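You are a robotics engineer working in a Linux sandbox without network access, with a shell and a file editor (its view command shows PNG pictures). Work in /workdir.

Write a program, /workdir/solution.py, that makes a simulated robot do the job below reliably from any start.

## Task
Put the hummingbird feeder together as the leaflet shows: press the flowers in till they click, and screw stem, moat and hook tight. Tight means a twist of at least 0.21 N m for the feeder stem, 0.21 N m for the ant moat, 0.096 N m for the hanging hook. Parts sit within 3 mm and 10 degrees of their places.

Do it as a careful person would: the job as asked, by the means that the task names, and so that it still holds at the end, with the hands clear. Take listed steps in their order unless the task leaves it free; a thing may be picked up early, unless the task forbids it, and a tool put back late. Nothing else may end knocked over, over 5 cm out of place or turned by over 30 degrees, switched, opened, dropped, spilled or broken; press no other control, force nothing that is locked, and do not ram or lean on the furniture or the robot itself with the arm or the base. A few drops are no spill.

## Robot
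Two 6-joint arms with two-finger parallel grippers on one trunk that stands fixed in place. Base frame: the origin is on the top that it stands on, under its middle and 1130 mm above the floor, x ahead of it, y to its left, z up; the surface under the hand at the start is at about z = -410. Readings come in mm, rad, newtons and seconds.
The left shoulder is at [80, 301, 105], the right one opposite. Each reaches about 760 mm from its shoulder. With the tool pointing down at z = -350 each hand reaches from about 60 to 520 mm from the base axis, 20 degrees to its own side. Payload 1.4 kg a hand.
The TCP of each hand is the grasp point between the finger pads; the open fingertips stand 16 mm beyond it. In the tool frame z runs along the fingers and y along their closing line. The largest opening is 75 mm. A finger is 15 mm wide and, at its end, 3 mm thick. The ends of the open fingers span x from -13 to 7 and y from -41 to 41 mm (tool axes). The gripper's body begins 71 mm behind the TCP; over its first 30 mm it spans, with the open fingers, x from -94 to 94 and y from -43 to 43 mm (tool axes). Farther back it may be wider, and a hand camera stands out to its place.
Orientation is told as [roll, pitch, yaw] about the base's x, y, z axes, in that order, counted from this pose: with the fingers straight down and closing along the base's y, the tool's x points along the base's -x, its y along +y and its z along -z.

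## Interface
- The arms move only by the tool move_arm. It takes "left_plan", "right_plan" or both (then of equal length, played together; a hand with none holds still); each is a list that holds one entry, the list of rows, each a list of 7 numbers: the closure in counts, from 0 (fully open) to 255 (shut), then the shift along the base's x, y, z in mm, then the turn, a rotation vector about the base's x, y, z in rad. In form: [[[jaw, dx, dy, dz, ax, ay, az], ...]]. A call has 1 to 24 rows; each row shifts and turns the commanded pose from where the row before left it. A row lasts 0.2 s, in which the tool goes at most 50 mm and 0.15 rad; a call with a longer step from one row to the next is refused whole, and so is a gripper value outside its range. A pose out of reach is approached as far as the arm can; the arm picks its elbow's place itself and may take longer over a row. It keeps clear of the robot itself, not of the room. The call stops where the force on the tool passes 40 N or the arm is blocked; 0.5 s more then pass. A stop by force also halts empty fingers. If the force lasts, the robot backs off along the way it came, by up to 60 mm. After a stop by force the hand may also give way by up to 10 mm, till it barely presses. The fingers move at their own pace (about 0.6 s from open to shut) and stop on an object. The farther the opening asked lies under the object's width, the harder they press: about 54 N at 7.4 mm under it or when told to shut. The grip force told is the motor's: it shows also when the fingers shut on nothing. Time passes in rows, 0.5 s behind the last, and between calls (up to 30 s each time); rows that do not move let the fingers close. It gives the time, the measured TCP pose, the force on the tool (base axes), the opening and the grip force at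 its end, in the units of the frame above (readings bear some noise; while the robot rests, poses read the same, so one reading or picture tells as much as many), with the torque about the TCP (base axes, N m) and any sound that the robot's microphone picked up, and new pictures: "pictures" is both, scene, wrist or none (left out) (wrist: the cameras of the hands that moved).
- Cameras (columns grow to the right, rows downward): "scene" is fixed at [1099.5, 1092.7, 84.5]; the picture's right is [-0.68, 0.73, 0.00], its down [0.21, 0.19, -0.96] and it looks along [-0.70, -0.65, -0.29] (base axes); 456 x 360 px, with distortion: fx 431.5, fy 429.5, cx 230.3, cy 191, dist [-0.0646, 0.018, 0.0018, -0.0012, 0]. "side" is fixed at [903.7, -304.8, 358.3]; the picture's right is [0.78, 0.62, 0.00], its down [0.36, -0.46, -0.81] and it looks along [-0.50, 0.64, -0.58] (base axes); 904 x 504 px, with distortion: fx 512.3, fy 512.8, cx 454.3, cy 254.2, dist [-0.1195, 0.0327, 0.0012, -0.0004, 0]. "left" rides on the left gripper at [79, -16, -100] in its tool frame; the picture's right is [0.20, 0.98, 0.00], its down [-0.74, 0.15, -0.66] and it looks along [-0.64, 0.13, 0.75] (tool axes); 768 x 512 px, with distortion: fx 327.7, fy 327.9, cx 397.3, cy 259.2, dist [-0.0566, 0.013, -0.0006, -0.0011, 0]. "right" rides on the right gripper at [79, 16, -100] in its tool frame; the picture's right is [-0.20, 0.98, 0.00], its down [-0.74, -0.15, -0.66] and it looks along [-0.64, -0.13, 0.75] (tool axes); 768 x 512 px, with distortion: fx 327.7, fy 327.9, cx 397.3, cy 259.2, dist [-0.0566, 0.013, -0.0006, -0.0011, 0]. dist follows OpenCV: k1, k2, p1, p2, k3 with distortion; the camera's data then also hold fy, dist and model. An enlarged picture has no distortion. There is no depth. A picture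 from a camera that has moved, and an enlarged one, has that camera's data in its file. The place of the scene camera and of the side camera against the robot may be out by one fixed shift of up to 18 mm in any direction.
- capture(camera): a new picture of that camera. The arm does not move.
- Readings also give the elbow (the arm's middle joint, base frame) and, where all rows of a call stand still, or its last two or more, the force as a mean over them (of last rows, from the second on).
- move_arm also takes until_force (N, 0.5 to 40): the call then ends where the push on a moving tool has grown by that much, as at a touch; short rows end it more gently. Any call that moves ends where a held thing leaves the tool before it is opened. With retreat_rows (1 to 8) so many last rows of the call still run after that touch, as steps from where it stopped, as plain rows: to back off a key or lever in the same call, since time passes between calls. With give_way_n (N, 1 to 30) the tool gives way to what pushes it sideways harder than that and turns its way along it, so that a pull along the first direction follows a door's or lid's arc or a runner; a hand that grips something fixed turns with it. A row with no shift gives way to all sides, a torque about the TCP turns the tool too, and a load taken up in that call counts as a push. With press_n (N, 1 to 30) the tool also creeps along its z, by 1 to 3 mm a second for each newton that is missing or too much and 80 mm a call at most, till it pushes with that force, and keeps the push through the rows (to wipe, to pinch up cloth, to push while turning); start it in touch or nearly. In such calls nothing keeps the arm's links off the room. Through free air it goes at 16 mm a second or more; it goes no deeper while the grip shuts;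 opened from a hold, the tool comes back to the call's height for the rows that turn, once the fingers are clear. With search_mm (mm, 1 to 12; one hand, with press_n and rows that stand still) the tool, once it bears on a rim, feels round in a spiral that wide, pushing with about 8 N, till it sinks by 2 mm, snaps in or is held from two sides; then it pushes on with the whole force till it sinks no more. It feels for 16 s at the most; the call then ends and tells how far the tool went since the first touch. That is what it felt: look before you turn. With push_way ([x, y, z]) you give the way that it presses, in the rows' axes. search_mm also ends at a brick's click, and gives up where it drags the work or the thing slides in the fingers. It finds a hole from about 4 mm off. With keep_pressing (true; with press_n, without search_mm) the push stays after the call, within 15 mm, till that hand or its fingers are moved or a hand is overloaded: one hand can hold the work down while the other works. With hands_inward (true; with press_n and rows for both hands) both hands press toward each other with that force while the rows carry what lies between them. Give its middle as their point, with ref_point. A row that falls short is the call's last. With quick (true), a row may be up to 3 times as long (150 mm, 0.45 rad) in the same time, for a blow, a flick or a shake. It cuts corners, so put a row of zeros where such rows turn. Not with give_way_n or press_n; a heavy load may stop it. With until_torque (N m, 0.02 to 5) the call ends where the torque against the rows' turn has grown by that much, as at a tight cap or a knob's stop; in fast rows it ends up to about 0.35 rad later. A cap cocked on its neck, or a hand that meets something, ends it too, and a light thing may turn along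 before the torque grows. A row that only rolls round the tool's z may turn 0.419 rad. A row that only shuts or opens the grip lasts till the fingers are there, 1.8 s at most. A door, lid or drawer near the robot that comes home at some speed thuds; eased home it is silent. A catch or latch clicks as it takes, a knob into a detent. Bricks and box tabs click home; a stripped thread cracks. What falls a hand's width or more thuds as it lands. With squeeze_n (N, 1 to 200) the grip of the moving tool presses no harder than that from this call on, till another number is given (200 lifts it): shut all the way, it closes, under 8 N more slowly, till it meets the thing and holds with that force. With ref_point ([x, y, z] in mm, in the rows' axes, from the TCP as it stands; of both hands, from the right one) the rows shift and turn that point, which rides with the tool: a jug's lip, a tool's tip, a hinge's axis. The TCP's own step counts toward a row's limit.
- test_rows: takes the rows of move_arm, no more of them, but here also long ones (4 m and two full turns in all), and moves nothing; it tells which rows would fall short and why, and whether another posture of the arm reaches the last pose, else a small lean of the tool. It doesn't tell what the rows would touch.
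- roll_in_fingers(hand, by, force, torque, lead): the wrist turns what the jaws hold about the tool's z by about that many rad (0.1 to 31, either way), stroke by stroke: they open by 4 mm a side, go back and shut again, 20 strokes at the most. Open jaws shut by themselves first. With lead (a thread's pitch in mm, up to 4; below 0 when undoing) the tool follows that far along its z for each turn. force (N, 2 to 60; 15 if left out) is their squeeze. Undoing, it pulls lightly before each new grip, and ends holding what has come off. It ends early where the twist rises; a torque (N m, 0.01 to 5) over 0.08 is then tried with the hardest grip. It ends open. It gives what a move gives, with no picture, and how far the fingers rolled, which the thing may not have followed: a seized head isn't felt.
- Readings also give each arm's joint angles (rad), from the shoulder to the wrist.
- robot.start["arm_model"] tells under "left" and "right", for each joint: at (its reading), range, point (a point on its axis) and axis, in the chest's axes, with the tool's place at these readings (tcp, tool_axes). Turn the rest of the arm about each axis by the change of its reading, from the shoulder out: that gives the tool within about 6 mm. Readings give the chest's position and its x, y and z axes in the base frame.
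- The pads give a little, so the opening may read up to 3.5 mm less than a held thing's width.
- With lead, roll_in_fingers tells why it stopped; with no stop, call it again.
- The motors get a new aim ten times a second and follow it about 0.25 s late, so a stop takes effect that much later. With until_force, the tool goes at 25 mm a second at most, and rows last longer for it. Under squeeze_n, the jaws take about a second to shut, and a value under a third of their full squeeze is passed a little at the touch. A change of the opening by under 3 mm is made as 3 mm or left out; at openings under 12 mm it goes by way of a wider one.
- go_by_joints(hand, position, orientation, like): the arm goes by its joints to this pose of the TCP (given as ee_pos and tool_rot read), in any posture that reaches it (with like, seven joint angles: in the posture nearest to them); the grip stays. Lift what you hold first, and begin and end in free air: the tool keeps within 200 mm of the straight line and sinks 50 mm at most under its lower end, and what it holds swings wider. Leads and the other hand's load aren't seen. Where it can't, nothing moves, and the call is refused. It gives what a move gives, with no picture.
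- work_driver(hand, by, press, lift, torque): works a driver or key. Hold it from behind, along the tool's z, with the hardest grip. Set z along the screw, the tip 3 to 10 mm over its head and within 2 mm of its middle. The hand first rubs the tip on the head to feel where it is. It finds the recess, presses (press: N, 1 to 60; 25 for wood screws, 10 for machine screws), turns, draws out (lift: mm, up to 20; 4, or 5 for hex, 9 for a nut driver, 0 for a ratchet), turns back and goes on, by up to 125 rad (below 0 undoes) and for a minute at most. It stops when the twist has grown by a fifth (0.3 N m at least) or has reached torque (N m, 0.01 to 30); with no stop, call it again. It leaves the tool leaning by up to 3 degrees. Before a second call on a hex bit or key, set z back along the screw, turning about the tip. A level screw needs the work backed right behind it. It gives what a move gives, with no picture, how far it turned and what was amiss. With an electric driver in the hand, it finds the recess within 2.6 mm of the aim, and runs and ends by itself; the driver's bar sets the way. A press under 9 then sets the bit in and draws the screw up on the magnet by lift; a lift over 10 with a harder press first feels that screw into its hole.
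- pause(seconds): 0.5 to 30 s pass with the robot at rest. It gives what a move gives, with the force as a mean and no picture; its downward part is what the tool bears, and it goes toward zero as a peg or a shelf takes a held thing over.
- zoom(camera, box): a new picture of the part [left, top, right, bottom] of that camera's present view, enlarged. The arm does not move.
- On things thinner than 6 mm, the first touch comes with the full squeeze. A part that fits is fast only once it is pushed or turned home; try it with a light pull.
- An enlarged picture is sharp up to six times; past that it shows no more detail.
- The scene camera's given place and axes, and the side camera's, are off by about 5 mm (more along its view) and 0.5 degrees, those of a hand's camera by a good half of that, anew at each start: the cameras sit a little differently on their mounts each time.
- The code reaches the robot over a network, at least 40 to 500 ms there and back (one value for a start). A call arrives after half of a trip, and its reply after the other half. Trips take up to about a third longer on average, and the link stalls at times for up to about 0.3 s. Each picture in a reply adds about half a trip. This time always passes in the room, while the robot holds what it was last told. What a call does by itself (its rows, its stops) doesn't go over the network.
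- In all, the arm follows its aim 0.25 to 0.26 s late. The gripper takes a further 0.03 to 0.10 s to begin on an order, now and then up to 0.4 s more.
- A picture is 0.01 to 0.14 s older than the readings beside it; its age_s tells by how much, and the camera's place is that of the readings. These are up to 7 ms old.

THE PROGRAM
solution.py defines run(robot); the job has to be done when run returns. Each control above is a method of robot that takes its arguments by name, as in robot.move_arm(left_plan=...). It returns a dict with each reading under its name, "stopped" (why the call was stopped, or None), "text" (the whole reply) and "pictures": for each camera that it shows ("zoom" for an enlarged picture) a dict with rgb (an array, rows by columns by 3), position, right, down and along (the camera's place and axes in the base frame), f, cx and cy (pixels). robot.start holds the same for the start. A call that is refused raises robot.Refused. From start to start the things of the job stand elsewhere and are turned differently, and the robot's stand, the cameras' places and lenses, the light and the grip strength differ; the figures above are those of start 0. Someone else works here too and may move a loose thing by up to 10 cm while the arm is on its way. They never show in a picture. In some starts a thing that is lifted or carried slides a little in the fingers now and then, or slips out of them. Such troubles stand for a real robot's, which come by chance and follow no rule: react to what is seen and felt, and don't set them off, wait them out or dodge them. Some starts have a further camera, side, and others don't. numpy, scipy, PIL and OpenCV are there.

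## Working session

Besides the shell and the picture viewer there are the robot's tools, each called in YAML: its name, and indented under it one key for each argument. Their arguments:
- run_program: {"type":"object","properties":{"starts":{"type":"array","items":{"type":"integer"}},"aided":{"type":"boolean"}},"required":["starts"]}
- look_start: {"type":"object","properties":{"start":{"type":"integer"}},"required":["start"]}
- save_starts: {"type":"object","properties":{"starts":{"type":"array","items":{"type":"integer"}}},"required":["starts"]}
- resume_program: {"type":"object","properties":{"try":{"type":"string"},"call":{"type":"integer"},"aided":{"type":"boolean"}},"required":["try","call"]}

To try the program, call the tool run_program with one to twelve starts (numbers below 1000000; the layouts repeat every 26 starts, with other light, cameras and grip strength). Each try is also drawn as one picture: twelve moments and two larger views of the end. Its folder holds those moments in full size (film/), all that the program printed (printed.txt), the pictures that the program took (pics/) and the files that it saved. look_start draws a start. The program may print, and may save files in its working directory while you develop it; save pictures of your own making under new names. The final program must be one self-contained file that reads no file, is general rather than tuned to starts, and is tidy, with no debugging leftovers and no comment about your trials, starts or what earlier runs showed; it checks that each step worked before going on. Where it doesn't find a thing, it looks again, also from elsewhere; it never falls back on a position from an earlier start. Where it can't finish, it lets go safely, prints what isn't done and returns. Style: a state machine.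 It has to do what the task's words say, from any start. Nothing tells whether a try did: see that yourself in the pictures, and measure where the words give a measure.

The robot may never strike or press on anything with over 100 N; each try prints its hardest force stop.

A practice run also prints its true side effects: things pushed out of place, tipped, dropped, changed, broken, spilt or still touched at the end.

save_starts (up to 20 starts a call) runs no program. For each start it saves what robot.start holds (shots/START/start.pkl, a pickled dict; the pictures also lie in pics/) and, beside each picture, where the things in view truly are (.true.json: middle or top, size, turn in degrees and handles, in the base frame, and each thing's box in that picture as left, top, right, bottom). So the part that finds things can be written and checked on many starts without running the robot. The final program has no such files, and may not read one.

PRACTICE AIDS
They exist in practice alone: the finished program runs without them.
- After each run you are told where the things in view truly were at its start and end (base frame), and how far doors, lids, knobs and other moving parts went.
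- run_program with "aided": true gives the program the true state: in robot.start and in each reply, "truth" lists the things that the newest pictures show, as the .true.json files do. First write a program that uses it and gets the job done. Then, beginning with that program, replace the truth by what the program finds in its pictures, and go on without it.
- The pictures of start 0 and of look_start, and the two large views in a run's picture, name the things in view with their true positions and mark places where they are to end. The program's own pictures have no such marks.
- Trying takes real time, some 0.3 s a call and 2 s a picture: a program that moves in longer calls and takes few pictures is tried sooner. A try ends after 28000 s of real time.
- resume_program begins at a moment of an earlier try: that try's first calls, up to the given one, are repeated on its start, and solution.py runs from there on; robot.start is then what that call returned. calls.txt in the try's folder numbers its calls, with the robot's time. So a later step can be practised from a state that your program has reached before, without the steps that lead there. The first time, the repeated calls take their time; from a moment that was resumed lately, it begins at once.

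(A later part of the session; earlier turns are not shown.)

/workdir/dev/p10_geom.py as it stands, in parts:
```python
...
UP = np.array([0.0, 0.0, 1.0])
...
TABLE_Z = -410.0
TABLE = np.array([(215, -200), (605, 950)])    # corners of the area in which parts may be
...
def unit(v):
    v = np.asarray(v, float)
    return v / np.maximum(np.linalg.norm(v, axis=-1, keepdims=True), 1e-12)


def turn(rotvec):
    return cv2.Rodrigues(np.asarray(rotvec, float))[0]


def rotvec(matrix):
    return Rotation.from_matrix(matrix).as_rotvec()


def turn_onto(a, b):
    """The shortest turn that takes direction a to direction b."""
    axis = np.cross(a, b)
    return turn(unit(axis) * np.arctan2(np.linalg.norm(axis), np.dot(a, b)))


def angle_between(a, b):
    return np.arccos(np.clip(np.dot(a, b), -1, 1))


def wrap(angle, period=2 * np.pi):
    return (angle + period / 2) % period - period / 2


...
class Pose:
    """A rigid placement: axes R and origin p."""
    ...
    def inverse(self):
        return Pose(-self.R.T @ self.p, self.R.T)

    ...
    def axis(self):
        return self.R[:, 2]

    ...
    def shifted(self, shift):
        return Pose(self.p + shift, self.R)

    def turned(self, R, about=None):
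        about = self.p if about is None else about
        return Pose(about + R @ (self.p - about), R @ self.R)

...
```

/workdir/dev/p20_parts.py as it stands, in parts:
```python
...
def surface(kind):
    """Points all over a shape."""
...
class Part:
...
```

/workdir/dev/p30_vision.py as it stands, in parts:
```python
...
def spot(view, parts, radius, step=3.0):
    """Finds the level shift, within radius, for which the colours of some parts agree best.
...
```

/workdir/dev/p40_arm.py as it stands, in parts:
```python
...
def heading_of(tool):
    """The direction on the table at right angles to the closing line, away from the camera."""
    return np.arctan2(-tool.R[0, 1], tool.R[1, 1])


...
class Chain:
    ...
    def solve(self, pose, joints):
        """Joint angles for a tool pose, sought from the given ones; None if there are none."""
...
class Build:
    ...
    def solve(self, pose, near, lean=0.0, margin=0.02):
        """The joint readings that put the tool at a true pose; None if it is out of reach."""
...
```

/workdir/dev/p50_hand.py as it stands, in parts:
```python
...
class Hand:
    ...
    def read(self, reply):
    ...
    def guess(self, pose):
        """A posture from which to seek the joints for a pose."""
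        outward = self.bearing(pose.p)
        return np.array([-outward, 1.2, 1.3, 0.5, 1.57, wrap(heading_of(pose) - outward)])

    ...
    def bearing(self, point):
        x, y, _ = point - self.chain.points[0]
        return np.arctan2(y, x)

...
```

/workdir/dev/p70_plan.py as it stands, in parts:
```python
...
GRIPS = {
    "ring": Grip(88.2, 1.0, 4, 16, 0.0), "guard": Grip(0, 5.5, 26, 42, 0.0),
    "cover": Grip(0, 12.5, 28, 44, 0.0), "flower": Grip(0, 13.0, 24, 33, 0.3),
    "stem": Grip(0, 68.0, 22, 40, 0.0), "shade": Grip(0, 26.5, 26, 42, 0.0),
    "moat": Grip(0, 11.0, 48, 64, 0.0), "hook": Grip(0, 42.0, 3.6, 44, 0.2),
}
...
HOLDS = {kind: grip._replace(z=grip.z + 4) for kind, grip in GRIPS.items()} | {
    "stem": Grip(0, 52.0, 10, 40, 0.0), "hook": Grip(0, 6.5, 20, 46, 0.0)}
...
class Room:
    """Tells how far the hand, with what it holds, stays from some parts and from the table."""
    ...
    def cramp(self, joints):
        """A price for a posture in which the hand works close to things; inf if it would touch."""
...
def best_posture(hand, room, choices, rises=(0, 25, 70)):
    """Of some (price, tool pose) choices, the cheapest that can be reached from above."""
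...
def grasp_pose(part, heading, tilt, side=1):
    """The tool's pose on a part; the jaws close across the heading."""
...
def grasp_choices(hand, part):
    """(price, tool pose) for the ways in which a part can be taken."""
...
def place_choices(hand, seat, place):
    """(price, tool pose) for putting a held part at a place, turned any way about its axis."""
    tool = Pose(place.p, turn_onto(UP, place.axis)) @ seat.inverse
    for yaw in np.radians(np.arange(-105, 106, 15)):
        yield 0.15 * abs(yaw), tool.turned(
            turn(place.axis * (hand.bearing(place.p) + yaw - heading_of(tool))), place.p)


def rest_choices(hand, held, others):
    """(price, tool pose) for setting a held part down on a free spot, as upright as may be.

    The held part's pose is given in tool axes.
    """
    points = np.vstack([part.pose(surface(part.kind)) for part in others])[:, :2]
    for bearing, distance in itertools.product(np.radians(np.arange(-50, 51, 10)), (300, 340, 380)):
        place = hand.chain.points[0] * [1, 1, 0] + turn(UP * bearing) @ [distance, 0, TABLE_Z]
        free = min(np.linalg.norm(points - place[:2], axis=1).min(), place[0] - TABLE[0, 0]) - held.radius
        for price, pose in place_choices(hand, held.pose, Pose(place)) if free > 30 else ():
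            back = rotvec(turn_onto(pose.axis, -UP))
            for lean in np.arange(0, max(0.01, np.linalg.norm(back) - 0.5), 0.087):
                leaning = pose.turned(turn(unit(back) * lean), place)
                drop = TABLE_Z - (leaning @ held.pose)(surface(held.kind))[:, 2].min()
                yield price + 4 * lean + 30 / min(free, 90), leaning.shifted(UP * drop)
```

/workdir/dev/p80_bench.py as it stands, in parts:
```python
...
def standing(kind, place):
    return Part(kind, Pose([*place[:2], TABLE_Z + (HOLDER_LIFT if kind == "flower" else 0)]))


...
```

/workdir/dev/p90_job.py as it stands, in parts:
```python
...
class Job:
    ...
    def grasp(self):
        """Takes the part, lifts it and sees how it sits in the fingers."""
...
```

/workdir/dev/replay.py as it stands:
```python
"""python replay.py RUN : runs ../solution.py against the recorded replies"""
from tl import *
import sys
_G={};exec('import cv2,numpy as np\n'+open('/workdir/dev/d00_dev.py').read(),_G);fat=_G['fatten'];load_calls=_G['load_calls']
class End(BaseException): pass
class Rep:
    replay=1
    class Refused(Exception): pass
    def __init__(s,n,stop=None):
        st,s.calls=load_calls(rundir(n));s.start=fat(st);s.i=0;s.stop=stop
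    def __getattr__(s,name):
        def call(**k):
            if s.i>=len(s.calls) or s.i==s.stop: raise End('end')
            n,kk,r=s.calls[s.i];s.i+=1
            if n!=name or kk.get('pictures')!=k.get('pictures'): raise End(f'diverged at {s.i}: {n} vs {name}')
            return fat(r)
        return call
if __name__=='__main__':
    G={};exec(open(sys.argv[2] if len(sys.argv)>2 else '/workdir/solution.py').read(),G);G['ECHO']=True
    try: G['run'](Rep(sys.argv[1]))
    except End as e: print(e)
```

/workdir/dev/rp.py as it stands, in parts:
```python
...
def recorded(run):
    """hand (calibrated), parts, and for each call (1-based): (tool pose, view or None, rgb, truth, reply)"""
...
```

```bash
cd /workdir/dev; cat p30_vision.py p35_tumbled.py
```

```text
# ---------------------------------------------------------------- pictures

def tone(colour):
    """Hue shares and a lightly weighted brightness, so that shadows change it little."""
    total = colour.sum(-1, keepdims=True) + 0.06
    return np.concatenate([(colour + 0.02) / total, 0.08 * np.log(total)], -1)


TONES = tone(np.array(list(COLOURS.values())))
ALIKE = {"yellow": ["brass"], "brass": ["yellow"], "white": ["clear"], "clear": ["white"]}


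class View:
    """One picture with its camera; colours are relative to the table top's."""

    def __init__(self, picture, pose, table_colour):
        self.pose = pose
        self.focal = np.array([picture["f"], picture.get("fy", picture["f"])])
        self.centre = np.array([picture["cx"], picture["cy"]])
        self.dist = np.array(picture.get("dist", np.zeros(5)), float)
        self.colour = cv2.GaussianBlur(picture["rgb"].astype(np.float32), (0, 0), 0.8)
        self.colour /= np.float32(table_colour)
        self.size = np.array(self.colour.shape[1::-1])
        self.hidden = np.zeros(self.colour.shape[:2], np.uint8)
        scores = tone(self.colour) @ np.float32(TONES.T) - np.float32((TONES ** 2).sum(1) / 2)
        self.nearest = scores.argmax(-1).astype(np.uint8)

    def project(self, points):
        q = self.pose.inverse(points)
        depth = np.maximum(q[..., 2], 1.0)
        x, y = np.clip(q[..., 0] / depth, -3, 3), np.clip(q[..., 1] / depth, -3, 3)
        k1, k2, p1, p2, k3 = self.dist
        r2 = x * x + y * y
        gain = 1 + r2 * (k1 + r2 * (k2 + r2 * k3))
        return self.centre + self.focal * np.stack(
            [x * gain + 2 * p1 * x * y + p2 * (r2 + 2 * x * x),
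             y * gain + 2 * p2 * x * y + p1 * (r2 + 2 * y * y)], -1)

    def rays(self, pixels):
        matrix = np.diag([*self.focal, 1.0])
        matrix[:2, 2] = self.centre
        flat = cv2.undistortPoints(np.reshape(pixels, (-1, 1, 2)).astype(float), matrix, self.dist)
        return unit(np.c_[flat[:, 0], np.ones(len(flat))] @ self.pose.R.T)

    def scale(self, point):
        """Pixels to the millimetre at a point."""
        return self.focal[0] / max(self.pose.inverse(point)[2], 20.0)

    def frames(self, point, margin):
        """Whether a point lies in the picture, or less than margin (mm) outside it."""
        beyond = np.abs(self.project(point) - self.size / 2) - self.size / 2
        return self.pose.inverse(point)[2] > 40 and beyond.max() < margin * self.scale(point)

    def shows(self, pixels):
        inside = np.all((pixels >= 2) & (pixels < self.size - 3), axis=-1)
        u, v = np.moveaxis(np.clip(pixels, 0, self.size - 1).astype(int), -1, 0)
        return inside & (self.hidden[v, u] == 0)

    def sample(self, pixels):
        """Colours at a two-dimensional array of pixels."""
        return cv2.remap(self.colour, pixels.astype(np.float32), None, cv2.INTER_LINEAR,
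                         borderMode=cv2.BORDER_REPLICATE)

    def hide(self, points):
        """Leaves out of account what lies behind the hull of these points."""
        if np.all(self.pose.inverse(points)[:, 2] > 5):
            outline = cv2.convexHull(self.project(points).round().astype(np.int32))
            cv2.fillConvexPoly(self.hidden, outline, 1)
            cv2.polylines(self.hidden, [outline], True, 1, 4)

    def copy(self):
        view = copy.copy(self)
        view.hidden = self.hidden.copy()
        return view

    def without(self, parts):
        view = self.copy()
        for part in parts:
            view.hide(part.contours(self.pose.p, 8.0)[0])
        return view

    def has_colour(self, points, name, strictly=False):
        """For each point: 1 if it is seen in that colour, -1 if in another, 0 if it is not seen."""
        right = np.isin(COLOUR_NAMES, [name] + ([] if strictly else ALIKE.get(name, [])))
        pixels = self.project(points) + 0.5
        u, v = np.moveaxis(np.clip(pixels, 0, self.size - 1).astype(int), -1, 0)
        return np.where(right[self.nearest[v, u]], 1, -1) * self.shows(pixels)


def spot(view, parts, radius, step=3.0):
    """Finds the level shift, within radius, for which the colours of some parts agree best.

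    Returns that shift and the agreement, which is 1 at best.
    """
    eye, (middle, size) = view.pose.p, extent(parts)
    across = turn_onto(UP, unit(middle - eye))[:, :2]
    grid = np.mgrid[-1:1:48j, -1:1:48j].reshape(2, -1).T
    rays = unit(middle + 1.1 * (size + 6) * grid @ across.T - eye)
    reach, colour, _ = first_hit(parts, eye, rays)
    hit = np.isfinite(reach)
    border = cv2.dilate(np.uint8(hit.reshape(48, 48)), np.ones((7, 7), np.uint8)).ravel() > hit
    points = eye + rays * np.where(hit, reach, np.linalg.norm(middle - eye))[:, None]
    colours, counts = np.unique(colour[hit], return_counts=True)
    groups = [(hit & (colour == c), c, np.sqrt(n)) for c, n in zip(colours, counts) if n > 8]
    total = sum(weight for *_, weight in groups)
    groups.append((border, colours[counts.argmax()], -total))
    offsets = np.arange(-(radius // step), radius // step + 1) * step
    shifts = np.stack(np.meshgrid(offsets, offsets, 0), -1).reshape(-1, 3)
    score = np.zeros(len(shifts))
    for chosen, c, weight in groups:
        probes = points[chosen]
        if len(probes):
            probes = probes[np.linspace(0, len(probes) - 1, min(len(probes), 50)).astype(int)]
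            agreement = view.has_colour(shifts[:, None] + probes, COLOUR_NAMES[c], weight < 0)
            score += weight * agreement.mean(1)
    score /= 2 * total
    best = np.argmax(score - 0.03 * np.linalg.norm(shifts, axis=1) / radius)
    return shifts[best], score[best]


def find_spin(view, part):
    """Turns the part about its axis till its marks agree with the view; tells how well they do."""
    points, colour, sign, symmetry = MARKS[part.kind]
    angles = np.arange(60) * 2 * np.pi / 60 / symmetry
    turned = np.array([points @ turn(UP * angle).T for angle in angles])
    score = sign * view.has_colour(part.pose(turned), colour).mean(1)
    peak = np.maximum(0, score - (score.max() + np.median(score)) / 2)
    peak *= np.abs(wrap(symmetry * (angles - angles[score.argmax()]))) < 1.3
    angle = np.angle(np.sum(peak * np.exp(1j * symmetry * angles))) / symmetry
    part.pose = part.pose @ Pose(R=turn(UP * angle))
    return (score.max() - score.min()) / 2


class Edges:
    """The changes of colour that some parts should cause in a view, and where they do."""

    def __init__(self, view, parts, others, spacing):
        eye = view.pose.p
        found = [part.contours(eye, spacing) for part in parts]
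        points, tangents = (np.vstack(column) for column in zip(*found))
        seen = view.shows(view.project(points))
        points, tangents = points[seen], tangents[seen]
        across = unit(np.cross(points - eye, tangents))
        scene = [*parts, *others]
        t0, c0, _ = first_hit(scene, eye, unit(points - 0.08 * across - eye))
        t1, c1, _ = first_hit(scene, eye, unit(points + 0.08 * across - eye))
        if parts[0].kind == "flower":          # the holder may lie behind it
            c0[np.isinf(t0)] = c1[np.isinf(t1)] = COLOUR_NAMES.index("wood")
        keep = (c0 != c1) & (np.minimum(t0, t1) > np.linalg.norm(points - eye, axis=1) - 2)
        self.view = view
        self.points = points[keep]
        self.change = TONES[c1[keep]] - TONES[c0[keep]]
        along = unit(view.project(self.points + 0.1 * tangents[keep]) - view.project(self.points))
        normal = along[:, ::-1] * [1, -1]
        aside = view.project(self.points + 0.1 * across[keep]) - view.project(self.points)
        self.normal = normal * np.sign(np.sum(normal * aside, 1))[:, None]

    def search(self, reach):
        """Looks for each edge up to reach pixels to either side of where it should be."""
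        view = self.view
        offsets = np.arange(-int(reach) - 5, int(reach) + 6)
        start = view.project(self.points)
        line = start[:, None] + offsets[:, None] * self.normal[:, None]
        aside = 1.5 * (self.normal[:, ::-1] * [1, -1])[:, None]
        colour = sum(view.sample(line + k * aside) for k in (-1, 0, 1)) / 3
        strength = np.sum(self.change ** 2, 1)
        level = np.einsum("nsk,nk->ns", tone(colour), self.change / strength[:, None])
        rise = (level[:, 4:] - level[:, :-4])[:, 3:-3] * view.shows(line[:, 5:-5])
        best = np.argmax(np.minimum(rise, 0.7 + 0.1 * rise)
                         * np.exp(-0.5 * (offsets[5:-5] / (1.2 * reach)) ** 2), 1)
        rows = np.arange(len(best))[:, None]
        self.found = rise[rows[:, 0], best] > 0.22
        window = colour[rows, best[:, None] + np.arange(1, 10)] ** 2
        span = window[:, -1] - window[:, 0]
        share = np.einsum("nsk,nk->ns", window - window[:, :1], span)
        share = np.clip(share / (np.sum(span ** 2, 1)[:, None] + 1e-9), 0, 1)
        offset = offsets[5 + best] + 4.5 - share.sum(1)
        self.pixels = start + offset[:, None] * self.normal
        self.weight = self.found * np.minimum(1, strength / 0.12 ** 2)
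        self.plainness = np.minimum(1, strength / 0.04 ** 2) ** 2

    def misfit(self, points):
        return np.sum((self.view.project(points) - self.pixels) * self.normal, 1)


class Fit:
    """What a view tells of a pose: share and length of the edges that agree, and linear equations."""

    def __init__(self, pose, share=0.0, length=0.0, equations=np.zeros((7, 7))):
        self.pose, self.share, self.length = pose, share, length
        self.good = share > 0.5
        self.equations = np.linalg.qr(equations, mode="r")[:6]

    def misfit(self, pose):
        return self.equations @ np.r_[self.pose.step_to(pose), 1]

    def slopes_about(self, point):
        """How the misfit grows with a shift, and with a turn about a point."""
        shift, twist = self.equations[:, :3], self.equations[:, 3:6]
        return np.c_[shift, twist + np.cross(self.pose.p - point, shift)]


def fit(view, parts, others=(), slack=6.0, shift=10.0, tilt=0.05, spin=0.01):
    """Moves the parts as one body onto their edges in the view.

    slack is how far (mm) they may be off in the picture; shift (mm), tilt and spin (rad) tell how
    well their pose is known. The first part's pose stands for the whole.
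    """
    first = parts[0].pose
    seats = [first.inverse @ part.pose for part in parts]
    scale = view.scale(first.p)
    prior = np.diag(np.r_[np.ones(3) / np.square(shift), np.ones(3) / tilt ** 2])
    prior[3:, 3:] += np.outer(first.axis, first.axis) * (1 / spin ** 2 - 1 / tilt ** 2)
    spacing = np.clip(max(part.shape[:, 2].max() for part in parts) / 16, 0.8, 3.0)
    reach = max(slack * scale, 4)
    for _ in range(int(np.ceil(np.log(reach / 4) / np.log(1.7))) + 2):
        edges = Edges(view, parts, others, spacing)
        if len(edges.points) < 12:
            return Fit(first)
        edges.search(reach)
        pose = parts[0].pose
        local = pose.inverse(edges.points)
        for cutoff in np.geomspace(1.5 * reach, max(reach / 2.5, 2.5), 4):
            error = edges.misfit(pose(local))
            slopes = np.stack([edges.misfit(pose.nudged(step)(local)) - error
                               for step in 1e-4 * np.eye(6)], 1) / 1e-4
            weight = edges.weight * np.maximum(0, 1 - (error / cutoff) ** 2) ** 2
            weight = weight / (0.5 * cutoff) ** 2 * min(1, 60 / (weight.sum() + 1e-9))
            information = slopes.T @ (weight[:, None] * slopes) + prior
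            pull = slopes.T @ (weight * error) + prior @ first.step_to(pose)
            pose = pose.nudged(-np.linalg.solve(information, pull))
        for part, seat in zip(parts, seats):
            part.pose = pose @ seat
        reach = max(reach / 1.7, 4)
    error = edges.misfit(pose(local))
    agreeing = edges.plainness[edges.found & (np.abs(error) < max(1.5, 0.5 * scale))].sum()
    return Fit(pose, agreeing / edges.plainness.sum(), agreeing * spacing,
               np.sqrt(weight)[:, None] * np.c_[slopes, error])


def measure(view, part, others, radius, sink=0.3, tilt=0.008):
    """Fits a part that stands within radius of where it is thought to be.

    It is left where it was unless the fit is good.
    """
    before = part.pose
    if radius < 50 and not view.frames(part.middle, part.size / 3):
        return Fit(before)
    shift, score = spot(view, [part], radius) if radius else (0, 1)
    if score < (0.35 if radius > 50 and part.small else 0.15):
        return Fit(before)
    petalled = part.kind == "flower"
    for start in (shift, 0) if 0 < radius < 10 else (shift,):
        part.pose, clear = before.shifted(start), view.copy()
        if part.kind == "hook":
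            clear.hide(part.pose(WIRE_BALL))
        for slack in (5.0, 1.5):
            if petalled:
                find_spin(clear, part)
            result = fit(clear, [part], others, slack, np.array([8, 8, sink]), tilt,
                         spin=0.2 if petalled else 0.01)
        if result.good and result.length > 1.5 * part.radius:
            return result
    part.pose = before
    return Fit(before)


def search(views, part, known, **leeway):
    """Seeks a part all over the table, apart from the known ones; returns a view that shows it."""
    found = []
    for view in views:
        masked = view.without(known)
        for x, y in itertools.product(range(250, 620, 120), range(-100, 870, 120)):
            trial = Part(part.kind, Pose([x, y, part.pose.p[2]], part.pose.R))
            if view.frames(trial.middle, 70):
                shift, score = spot(masked, [trial], 60, 4)
                found.append((score, trial.pose.shifted(shift), view))
    for score, pose, view in sorted(found, key=lambda entry: -entry[0])[:5]:
        trial = Part(part.kind, pose)
        if score > 0.35 and measure(view, trial, known, 0, **leeway).good:
            part.pose = trial.pose
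            return view
    return None


def find_fingertip(view, point):
    """The pixel of a dark fingertip near a point; the view is given in tool axes."""
    y, z = np.mgrid[-9:9:0.1, -18:12:0.1]
    plane = point + np.stack([0 * y, y, z], -1)
    colour = view.sample(view.project(plane))
    level = np.minimum(colour.max(-1) + 2 * np.ptp(colour, axis=-1), 1.0)
    dark = level < (np.percentile(level[:, :40], 20) + np.median(level[:, -40:])) / 2
    _, labels = cv2.connectedComponents(cv2.morphologyEx(np.uint8(dark), cv2.MORPH_OPEN,
                                                         np.ones((7, 7), np.uint8)))
    finger = labels == np.bincount(labels[:, :40].ravel(), dark[:, :40].ravel()).argmax()
    end = z[finger].max()
    cap = finger & (z > end - 0.8)
    if end > 11 or np.ptp(y[cap]) > 4.5:
        return None
    return view.project(point + [0, y[cap].mean(), end + 0.05])

# ---------------------------------------------------------------- finding what has fallen

# The colour of each part, the others that it may show, and that of a mark on one of its ends.
TINTS = {"flower": ("yellow brass", "orange", "orange"), "hook": ("brass yellow", "wood", ""),
         "stem": ("red", "brass yellow", "brass yellow"), "moat": ("red", "brass yellow", "brass yellow"),
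         "ring": ("red", "", ""), "cover": ("red", "", ""), "guard": ("white", "clear", ""),
         "shade": ("green", "", "")}


def unexplained(view, known, *tints):
    """For each set of colours, a map of the view: 1 where it shows one of them that no known
    part accounts for, below 0 where it shows another, 0 where it cannot tell."""
    grid = np.moveaxis(np.mgrid[1:view.size[1]:3, 1:view.size[0]:3][::-1], 0, -1)
    reach, colour, _ = first_hit(known, view.pose.p, view.rays(grid))

    def widened(flags):
        return cv2.dilate(cv2.resize(np.uint8(flags.reshape(grid.shape[:2])), view.size), np.ones((5, 5)))

    for names in tints:
        own = np.isin(COLOUR_NAMES, names.split())
        level = np.where(own[view.nearest], 1 - widened(own[colour]), 0.4 * widened(reach < np.inf) - 0.6)
        yield np.float32(level * (view.hidden == 0))


def blurred_at(image, view, points, blur):
    smooth = cv2.GaussianBlur(image, (0, 0), blur)
    return cv2.remap(smooth, view.project(points).astype(np.float32), None, cv2.INTER_LINEAR)


def stray_colour(views, part, known, top):
    """The point below top at which the views agree on seeing the part's colour; None if nowhere."""
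    (x0, y0), (x1, y1) = TABLE
    points = np.moveaxis(np.mgrid[x0:x1:3, y0:y1:3, TABLE_Z + 6:top:4], 0, -1)
    points = points.reshape(len(points), -1, 3)
    votes, voters = 0, 1
    for view in views:
        level, = unexplained(view, known, TINTS[part.kind][0])
        blur = 0.55 * part.size * view.focal[0] / (view.pose.p[2] - TABLE_Z)
        votes += np.sqrt(blurred_at(np.maximum(0, level), view, points, blur))
        votes += 0.3 * blurred_at(np.minimum(0, level), view, points, blur)
        voters += view.shows(view.project(points))
    votes = votes / voters - np.linalg.norm((points - part.pose.p) * [1, 1, 3], axis=-1) / 6000
    note("   votes", part.kind, votes.max(), points.reshape(-1, 3)[votes.argmax()])
    return points.reshape(-1, 3)[votes.argmax()] if votes.max() > 0.04 else None


class Screen:
    """What a view shows round a point, laid out for matching with drawings of a part."""

    HALF, PLAY = 32, 22                    # half the drawing's width, and how far it may shift

    def __init__(self, view, known, tints, centre, pitch):
        self.eye, self.pitch = view.pose.p, pitch
        self.marked = np.isin(COLOUR_NAMES, tints[2].split())
        span = np.arange(-self.HALF - self.PLAY, self.HALF + self.PLAY + 1) * pitch
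        across = turn_onto(UP, unit(centre - self.eye))[:, :2]
        points = centre + np.dstack(np.meshgrid(span, span)) @ across.T
        self.rays = unit(points - self.eye)
        body, mark, colour = (
            blurred_at(image, view, points, 0.3 * pitch * view.scale(centre))
            for image in (*unexplained(view, known, " ".join(tints), tints[2]), view.colour))
        slope = np.sqrt(np.square(np.gradient(np.log(colour + 0.08), axis=(0, 1))).sum((0, 3)))
        crease = (np.minimum(1, slope / 0.12) - 0.4) * cv2.dilate(np.abs(body), np.ones((5, 5)))
        self.evidence = np.float32(np.dstack([body, 6 * (mark + 0.3), crease]))

    def match(self, part):
        """How well outline, mark and creases agree at the best shift; also the ray to that place,
        and how much of the part has its colour there."""
        drawn = self.rays[self.PLAY:-self.PLAY, self.PLAY:-self.PLAY]
        reach, colour, _ = first_hit([part], self.eye, drawn.reshape(-1, 3))
        depth = np.minimum(reach, 1e4).reshape(drawn.shape[:2])
        creases = cv2.Laplacian(depth, -1) > 0.7 * self.pitch
        layers = [depth < 1e4, self.marked[colour].reshape(depth.shape), 2500 * creases / creases.sum()]
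        response = cv2.matchTemplate(self.evidence, np.float32(np.dstack(layers)), cv2.TM_CCORR)
        row, column = np.unravel_index(response.argmax(), response.shape)
        return (response.max(), self.rays[row + self.HALF, column + self.HALF],
                self.evidence[row:row + len(depth), column:column + len(depth), 0][layers[0]].mean())


def see_tumbled(view, part, others):
    """Measures anew a part that does not stand upright; tells whether it is still there."""
    before = part.pose
    if not fit(view, [part], others, 4, 2.0, 0.04, 0.05).good:
        part.pose = before
    note("   tumbled", before.step_to(part.pose)[:3], spot(view, [part], 6)[1])
    return spot(view, [part], 6)[1] > 0.2


def find_attitude(views, part, known, centre):
    """Tries the part turned every way about a centre; tells whether some pose suits the views."""
    model = Part("whole hook" if part.kind == "hook" else part.kind, part.pose)
    screens = [Screen(view, known, TINTS[part.kind], centre, model.size / 30)
               for view in views if view.frames(centre, 0)]

    def rate(R):
        model.pose = Pose(centre, R) @ Pose(-UP * model.height / 2)
        gains, rays, shares = zip(*(screen.match(model) for screen in screens))
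        across = np.eye(3) - np.einsum("ni,nj->nij", rays, rays)
        pull = np.einsum("nij,nj->i", across, [screen.eye - centre for screen in screens])
        model.pose = model.pose.shifted(np.linalg.solve(across.sum(0) + 0.01 * np.eye(3), pull))
        gap = model.lowest - TABLE_Z
        return (sum(gains) * (1 - 0.02 * max(0, -2 - gap)), np.mean(shares),
                model.pose.shifted(-UP * gap if gap < 3 else 0))

    if len(screens) < 2:
        return False
    random = np.random.default_rng(0)
    trials = [rate(R) for R in Rotation.random(600, random).as_matrix()]
    for count, steps, stride in ((14, 25, 0.25), (3, 50, 0.12)):
        trials = sorted(trials, key=lambda trial: -trial[0])[:count]
        for index in list(range(count)) * steps:
            R = turn(random.normal(size=3) * stride * random.random()) @ trials[index][2].R
            trials[index] = max(trials[index], rate(R), key=lambda trial: trial[0])
    _, share, pose = max(trials, key=lambda trial: trial[0])
    note("   attitude", part.kind, share, pose.p - UP * TABLE_Z, np.degrees(np.arccos(pose.axis[2])), truth(Part(part.kind, pose)))
    if share > 0.4:
        part.pose = pose
    return share > 0.4
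```

```bash
cd /workdir/dev; cat rp.py ed.py; cat > t4.py <<'E'
from rp import *
H,P,C,get=recorded('23_14')
print(H.chain.limits, H.chain.points)
others=[P['dish']]
for kind,pl in (('shade',(287,828)),('shade',(460,746)),('moat',(540,-60)),('moat',(521,-31))):
    p=standing(kind,pl);room=Room(H,others,GRIPS[kind].opening);print(kind,np.hypot(pl[0]-60,pl[1]-300))
    for tilt in range(10,70,5):
        pose=grasp_pose(p,H.bearing(p.pose.p),np.radians(tilt));j=H.build.solve(pose,H.guess(pose),margin=0)
        print(tilt,j, None if j is None else room.cramp(j))
E
python t4.py
```

```text
from replay import *
def program(echo=True):
    G={};exec(''.join(open(f).read() for f in sorted(glob.glob('/workdir/dev/p[0-9][0-9]_*.py'))+['/workdir/dev/d00_dev.py']),G);G['ECHO']=echo;return G
globals().update({k:v for k,v in program().items() if not k.startswith('__')})
def truth_parts(T):
    P=[]
    for t in T:
        k=t['name'].split()[-1];k='flower' if k=='port' else k
        if k in SHAPES and k!='holder': P.append(Part(k,Pose([*t['centre'][:2],t['foot_top_z'][0]],turn([0,0,np.radians(t['yaw'])]))))
    return P
def draw(view,rgb,parts,others=(),sc=1,reach=4):
    im=cv2.resize(rgb,None,fx=sc,fy=sc,interpolation=cv2.INTER_CUBIC)
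    for p in parts:
        e=Edges(view,[p],[q for q in [*parts,*others] if q is not p],1.5)
        if len(e.points)<2: continue
        e.search(reach);m=e.misfit(e.points)
        for uv,f,d in zip(view.project(e.points),e.found,m):
            cv2.circle(im,tuple(((uv+0.5)*sc*16-8).astype(int)),14,(0,255,0) if f and abs(d)<1.5 else (0,0,255),-1,cv2.LINE_AA,4)
    return im
def recorded(run):
    """hand (calibrated), parts, and for each call (1-based): (tool pose, view or None, rgb, truth, reply)"""
    import os
    r=Rep(run);park_right_arm(r);H=Hand(r);f=rundir(run)+'/cal.pkl'
    if os.path.exists(f):
        e,H.table_colour,P=pickle.load(open(f,'rb'));H.build=Build(H.chain,H.build.read_mount,e);parts=[Part(k,Pose(p)) for k,p in P]
    else:
        views,parts=survey(H)[:2];pickle.dump((H.build.errors,H.table_colour,[(p.kind,p.pose.p) for p in parts]),open(f,'wb'))
    H.joints=np.array(r.start['left_joint angles'])[REAL_JOINTS];C={};T=None
    for i,(n,k,rep) in enumerate(r.calls):
        if 'left_joint angles' in rep and n!='zoom' and n!='capture': H.read(rep)
        T=rep.get('truth') or T
        C[i+1]=(H.pose,H.opening,rep,T)
    def get(i):
        tool,op,rep,T=C[i];pic=list(fat(rep)['pictures'].values())[0];return H.view(pic,tool,op),pic['rgb'],tool
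    return H,{p.kind:p for p in parts},C,get
def outline(view,rgb,parts,others=(),sc=1,box=None):
    """all visible contours"""
    im=cv2.resize(rgb,None,fx=sc,fy=sc,interpolation=cv2.INTER_CUBIC);eye=view.pose.p
    for p in parts:
        pts=p.contours(eye,3/view.scale(p.middle)/sc*2)[0];t=first_hit([*parts,*others],eye,unit(pts-eye))[0];pts=pts[t>np.linalg.norm(pts-eye,axis=1)-0.8]
        for uv in view.project(pts): cv2.circle(im,tuple(((uv+0.5)*sc*16-8).astype(int)),10,(0,255,255),-1,cv2.LINE_AA,4)
    return im if box is None else im[box[1]*sc:box[3]*sc,box[0]*sc:box[2]*sc]
def edit(f,*pairs):
    s=open(f).read()
    for a,b in pairs:
        assert s.count(a)==1,(f,a,s.count(a))
        s=s.replace(a,b)
    open(f,'w').write(s)
[[-2.58  3.02]
 [-1.54  2.06]
 [ 0.03  3.05]
 [-1.54  1.54]
 [ 0.03  3.11]
 [-2.06  2.06]] [[ 60.  299.9  64.2]
 [ 79.6 304.  105.1]
 [ 28.8 293.3 364. ]
 [275.6 345.2 357.3]
 [313.4 353.2 282.9]
 [274.5 344.7 248. ]]
shade 574.7286316166961
10 None None
15 None None
20 None None
25 None None
30 None None
35 [-1.16  2.    0.39  0.15  1.57 -0.08] inf
40 [-1.16  1.9   0.7  -0.13  1.57 -0.08] inf
45 [-1.16  1.87  0.84 -0.33  1.57 -0.08] inf
50 [-1.16  1.88  0.92 -0.51  1.58 -0.08] inf
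55 [-1.16  1.9   0.96 -0.66  1.58 -0.08] inf
60 [-1.16  1.95  0.96 -0.8   1.58 -0.08] inf
65 [-1.16  2.01  0.93 -0.92  1.58 -0.08] inf
shade 599.0959856316849
10 None None
15 None None
20 None None
25 None None
30 None None
35 None None
40 None None
45 [-0.84  2.03  0.44 -0.11  1.57 -0.08] inf
50 [-0.83  1.98  0.63 -0.33  1.58 -0.08] 0.4078799748797421
55 [-0.83  1.99  0.7  -0.5   1.58 -0.08] 0.5861859824921705
60 [-0.83  2.03  0.72 -0.65  1.58 -0.08] inf
65 None None
moat 600.0
10 None None
15 None None
20 None None
25 None None
30 None None
35 None None
40 None None
45 None None
50 None None
55 None None
60 None None
65 None None
moat 567.5226867711986
10 None None
15 None None
20 None None
25 None None
30 None None
35 None None
40 [ 0.61  1.95  0.65 -0.14  1.58 -0.11] 0.3395037495087646
45 [ 0.61  1.93  0.79 -0.34  1.58 -0.11] 0.3797134498346347
50 [ 0.61  1.93  0.87 -0.52  1.58 -0.11] 0.7835654745156913
55 [ 0.61  1.96  0.9  -0.67  1.58 -0.11] inf
60 [ 0.61  2.01  0.9  -0.8   1.57 -0.11] inf
65 None None
```

```bash
cd /workdir/dev; python - <<'E'
from ed import edit
s=open('p70_plan.py').read()
i=s.index('def rest_choices')
s=s[:i]+'''def rest_choices(hand, held, others):
    """(price, tool pose) for setting a held part, given in tool axes, down on a free spot.

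    If it cannot be stood up, it is laid down with its top toward the arm, for a better grasp.
    """
    points = np.vstack([part.pose(surface(part.kind)) for part in others])[:, :2]
    spots = []
    for bearing, distance in itertools.product(np.radians(np.arange(-50, 51, 10)), (310, 360, 410)):
        place = hand.chain.points[0] * [1, 1, 0] + turn(UP * bearing) @ [distance, 0, TABLE_Z]
        free = min(np.linalg.norm(points - place[:2], axis=1).min(), place[0] - TABLE[0, 0]) - held.radius
        spots += [(40 / min(free, 100), place)] if free > 30 else []
    for crowding, place in sorted(spots, key=lambda entry: entry[0])[:6]:
        for price, pose in place_choices(hand, held.pose, Pose(place)):
            back = rotvec(turn_onto(pose.axis, -UP))
            most = np.linalg.norm(back)
            for lean in [0, 0.15, 0.3, most - 0.3, most] if most > 0.6 else [0]:
                leaning = pose.turned(turn(unit(back) * lean), place)
                part = Part(held.kind, leaning @ held.pose)
                outward = part.pose.axis @ turn(UP * hand.bearing(place))[:, 0]
                yield (price + crowding + (4 * lean if lean <= 0.3 else 4 + 2 * outward),
                       leaning.shifted(UP * (TABLE_Z - part.lowest)))
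'''
open('p70_plan.py','w').write(s)
E
cat > t3.py <<'E'
from rp import *
import time
H,P,C,get=recorded('23_14')
others=[P['dish'],P['shade'],P['moat']]
def show(pose,part):
    if pose is None: return 'none'
    return 'y%+4d t%+3d lean%3d'%(np.degrees(wrap(heading_of(pose)-H.bearing(pose.p))),np.degrees(np.arcsin(-pose.R[2,0])),np.degrees(angle_between(pose.axis,-part.pose.axis)))
others=[P['dish']]
for kind,tilt,xy in (('stem',92,(480,330)),('hook',100,(540,380)),('flower',180,(460,520)),('flower',90,(460,520)),('flower',56,(460,520)),('moat',149,(480,0)),('moat',90,(480,0)),('flower',90,(340,100))):
    for az in (0,60,120,180) if tilt<180 else (0,):
        p=Part(kind,Pose([*xy,0],turn(UP*(H.bearing(np.r_[xy,0])+np.radians(az)))@turn([0,np.radians(tilt),0])@turn(UP*np.pi/2)))
        s='';t=time.time()
        for n in range(4):
            p.pose=p.pose.shifted(UP*(TABLE_Z-Part('whole hook' if kind=='hook' else kind,p.pose).lowest))
            g=best_posture(H,Room(H,others,HOLDS[kind].opening),grasp_choices(H,p));s+=' | '+show(g,p)
            if not g: break
            seat=g.inverse@p.pose;r=best_posture(H,Room(H,others,HOLDS[kind].opening),rest_choices(H,Part(kind,seat),others))
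            if not r: s+=' none';break
            p.pose=r@seat;l=np.degrees(angle_between(p.pose.axis,UP))
            s+=' -> '+show(r,p)[:11]+'part %d az %d d %d'%(l,np.degrees(wrap(np.arctan2(p.pose.axis[1],p.pose.axis[0])-H.bearing(p.pose.p))),np.linalg.norm(p.pose.p[:2]-[60,300]))
            if l<20: break
            rest={'flower':(56,90,180),'moat':(90,149),'stem':(92,),'hook':(100,)}[kind];rest=min(rest,key=lambda a:abs(a-l))
            p.pose=p.pose.turned(turn(unit(np.cross(UP,p.pose.axis))*np.radians(rest-l)))
        print(kind,tilt,az,s,'%.1fs'%(time.time()-t))
E
python t3.py
```

```text
stem 92 0  | y  +0 t+14 lean107 -> y -97 t+17 part 89 az -105 d 360 | y +83 t+20 lean 72 -> y+105 t-54 part 17 az -75 d 310 2.3s
stem 92 60  | y +54 t+10 lean102 -> y -97 t+17 part 84 az -105 d 360 | y +84 t+45 lean 47 -> y+103 t-47 part 0 az 80 d 360 1.4s
stem 92 120  | y -67 t+45 lean 47 -> y+103 t-47 part 0 az -19 d 360 0.4s
stem 92 180  | y  +0 t+25 lean 67 -> y+105 t-49 part 17 az -75 d 360 1.1s
hook 100 0  | y  +0 t+20 lean119 -> y+104 t+17 part 102 az 105 d 410 | y -76 t+45 lean 54 -> y-104 t-37 part 17 az 75 d 360 2.4s
hook 100 60  | y +59 t+25 lean125 -> y+104 t+17 part 107 az 105 d 410 | y -76 t+45 lean 55 -> y-104 t-37 part 17 az 75 d 360 2.5s
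hook 100 120  | y -61 t+45 lean 55 -> y-104 t-37 part 17 az 75 d 360 1.1s
hook 100 180  | y  +0 t+29 lean 70 -> y  +0 t +0 part 70 az -180 d 360 | y  +0 t+29 lean 70 -> y  +0 t +0 part 70 az -180 d 360 | y  +0 t+29 lean 70 -> y  +0 t +0 part 70 az -180 d 360 | y  +0 t+29 lean 70 -> y  +0 t +0 part 70 az -179 d 360 4.9s
flower 180 0  | y -36 t+39 lean140 -> y  +0 t-17 part 122 az -180 d 310 | y  +0 t+20 lean 69 -> y  +0 t +0 part 70 az -180 d 360 | y  +0 t+29 lean 26 -> y -59 t-26 part 0 az -156 d 310 2.8s
flower 90 0  | y  +0 t+14 lean105 -> y-102 t+17 part 87 az -105 d 360 | y +78 t+29 lean 59 -> y+104 t-42 part 17 az -74 d 310 2.3s
flower 90 60  | y +58 t+14 lean105 -> y-102 t+17 part 87 az -105 d 360 | y +78 t+29 lean 60 -> y+104 t-42 part 17 az -74 d 310 2.3s
flower 90 120  | y -62 t+45 lean 45 -> y-104 t-36 part 8 az 75 d 360 0.8s
flower 90 180  | y -11 t+45 lean 46 -> y +72 t-35 part 8 az -93 d 310 0.8s
flower 56 0  | y  +0 t+14 lean 71 -> y-102 t +0 part 71 az -105 d 360 | y +78 t+35 lean 20 -> y +29 t-20 part 0 az -150 d 310 1.1s
flower 56 60  | y-109 t +0 lean 56 -> y+106 t-37 part 17 az -81 d 360 1.3s
flower 56 120  | y -62 t+45 lean 10 -> y  +0 t-11 part 0 az 176 d 310 0.1s
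flower 56 180  | y -11 t+45 lean 14 -> y  +0 t-10 part 0 az 121 d 310 0.1s
moat 149 0  | y  +0 t+45 lean166 -> y +45 t-17 part 148 az -135 d 360 | y +46 t+45 lean103 -> y  +0 t +0 part 103 az -180 d 410 | y  +0 t+50 lean 39 -> y+103 t-39 part 0 az -74 d 360 3.3s
moat 149 60  | y +48 t+45 lean164 -> y +58 t-15 part 147 az -143 d 360 | y +38 t+45 lean104 -> y  +0 t +0 part 104 az -179 d 410 | y  +0 t+50 lean 39 -> y+103 t-39 part 0 az -137 d 360 3.3s
moat 149 120  | y -49 t+45 lean104 -> y  +7 t +0 part 104 az -178 d 410 | y  +1 t+50 lean 40 -> y+103 t-40 part 0 az 86 d 360 1.7s
moat 149 180  | y  +0 t+45 lean104 -> y  +0 t +0 part 103 az -180 d 409 | y  +0 t+50 lean 40 -> y+103 t-40 part 0 az -47 d 360 1.7s
moat 90 0  | y  +0 t+29 lean119 -> y+103 t+17 part 102 az 104 d 360 | y -78 t+45 lean 44 -> y-104 t-36 part 8 az 75 d 360 2.1s
moat 90 60  | y +47 t+35 lean124 -> y-109 t +0 part 124 az -97 d 410 | y +84 t+45 lean104 -> y  +0 t +0 part 104 az -180 d 410 | y  +0 t+50 lean 39 -> y+103 t-40 part 0 az -63 d 360 3.1s
moat 90 120  | y -62 t+39 lean 50 -> y+104 t-41 part 8 az -74 d 360 0.8s
moat 90 180  | y  +0 t+50 lean 40 -> y+103 t-40 part 0 az -77 d 360 0.4s
flower 90 0  | y  +0 t -5 lean 85 -> y-102 t +0 part 85 az -105 d 360 | y +78 t+29 lean 60 -> y+104 t-42 part 17 az -74 d 310 2.0s
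flower 90 60  | y +57 t-14 lean 75 -> y+102 t +0 part 75 az 105 d 410 | y -78 t+45 lean 45 -> y-104 t-36 part 8 az 75 d 360 1.6s
flower 90 120  | y -63 t+45 lean 45 -> y-104 t-36 part 8 az 75 d 360 0.8s
flower 90 180  | y  +0 t+29 lean 59 -> y+104 t-42 part 17 az -74 d 310 1.1s
```

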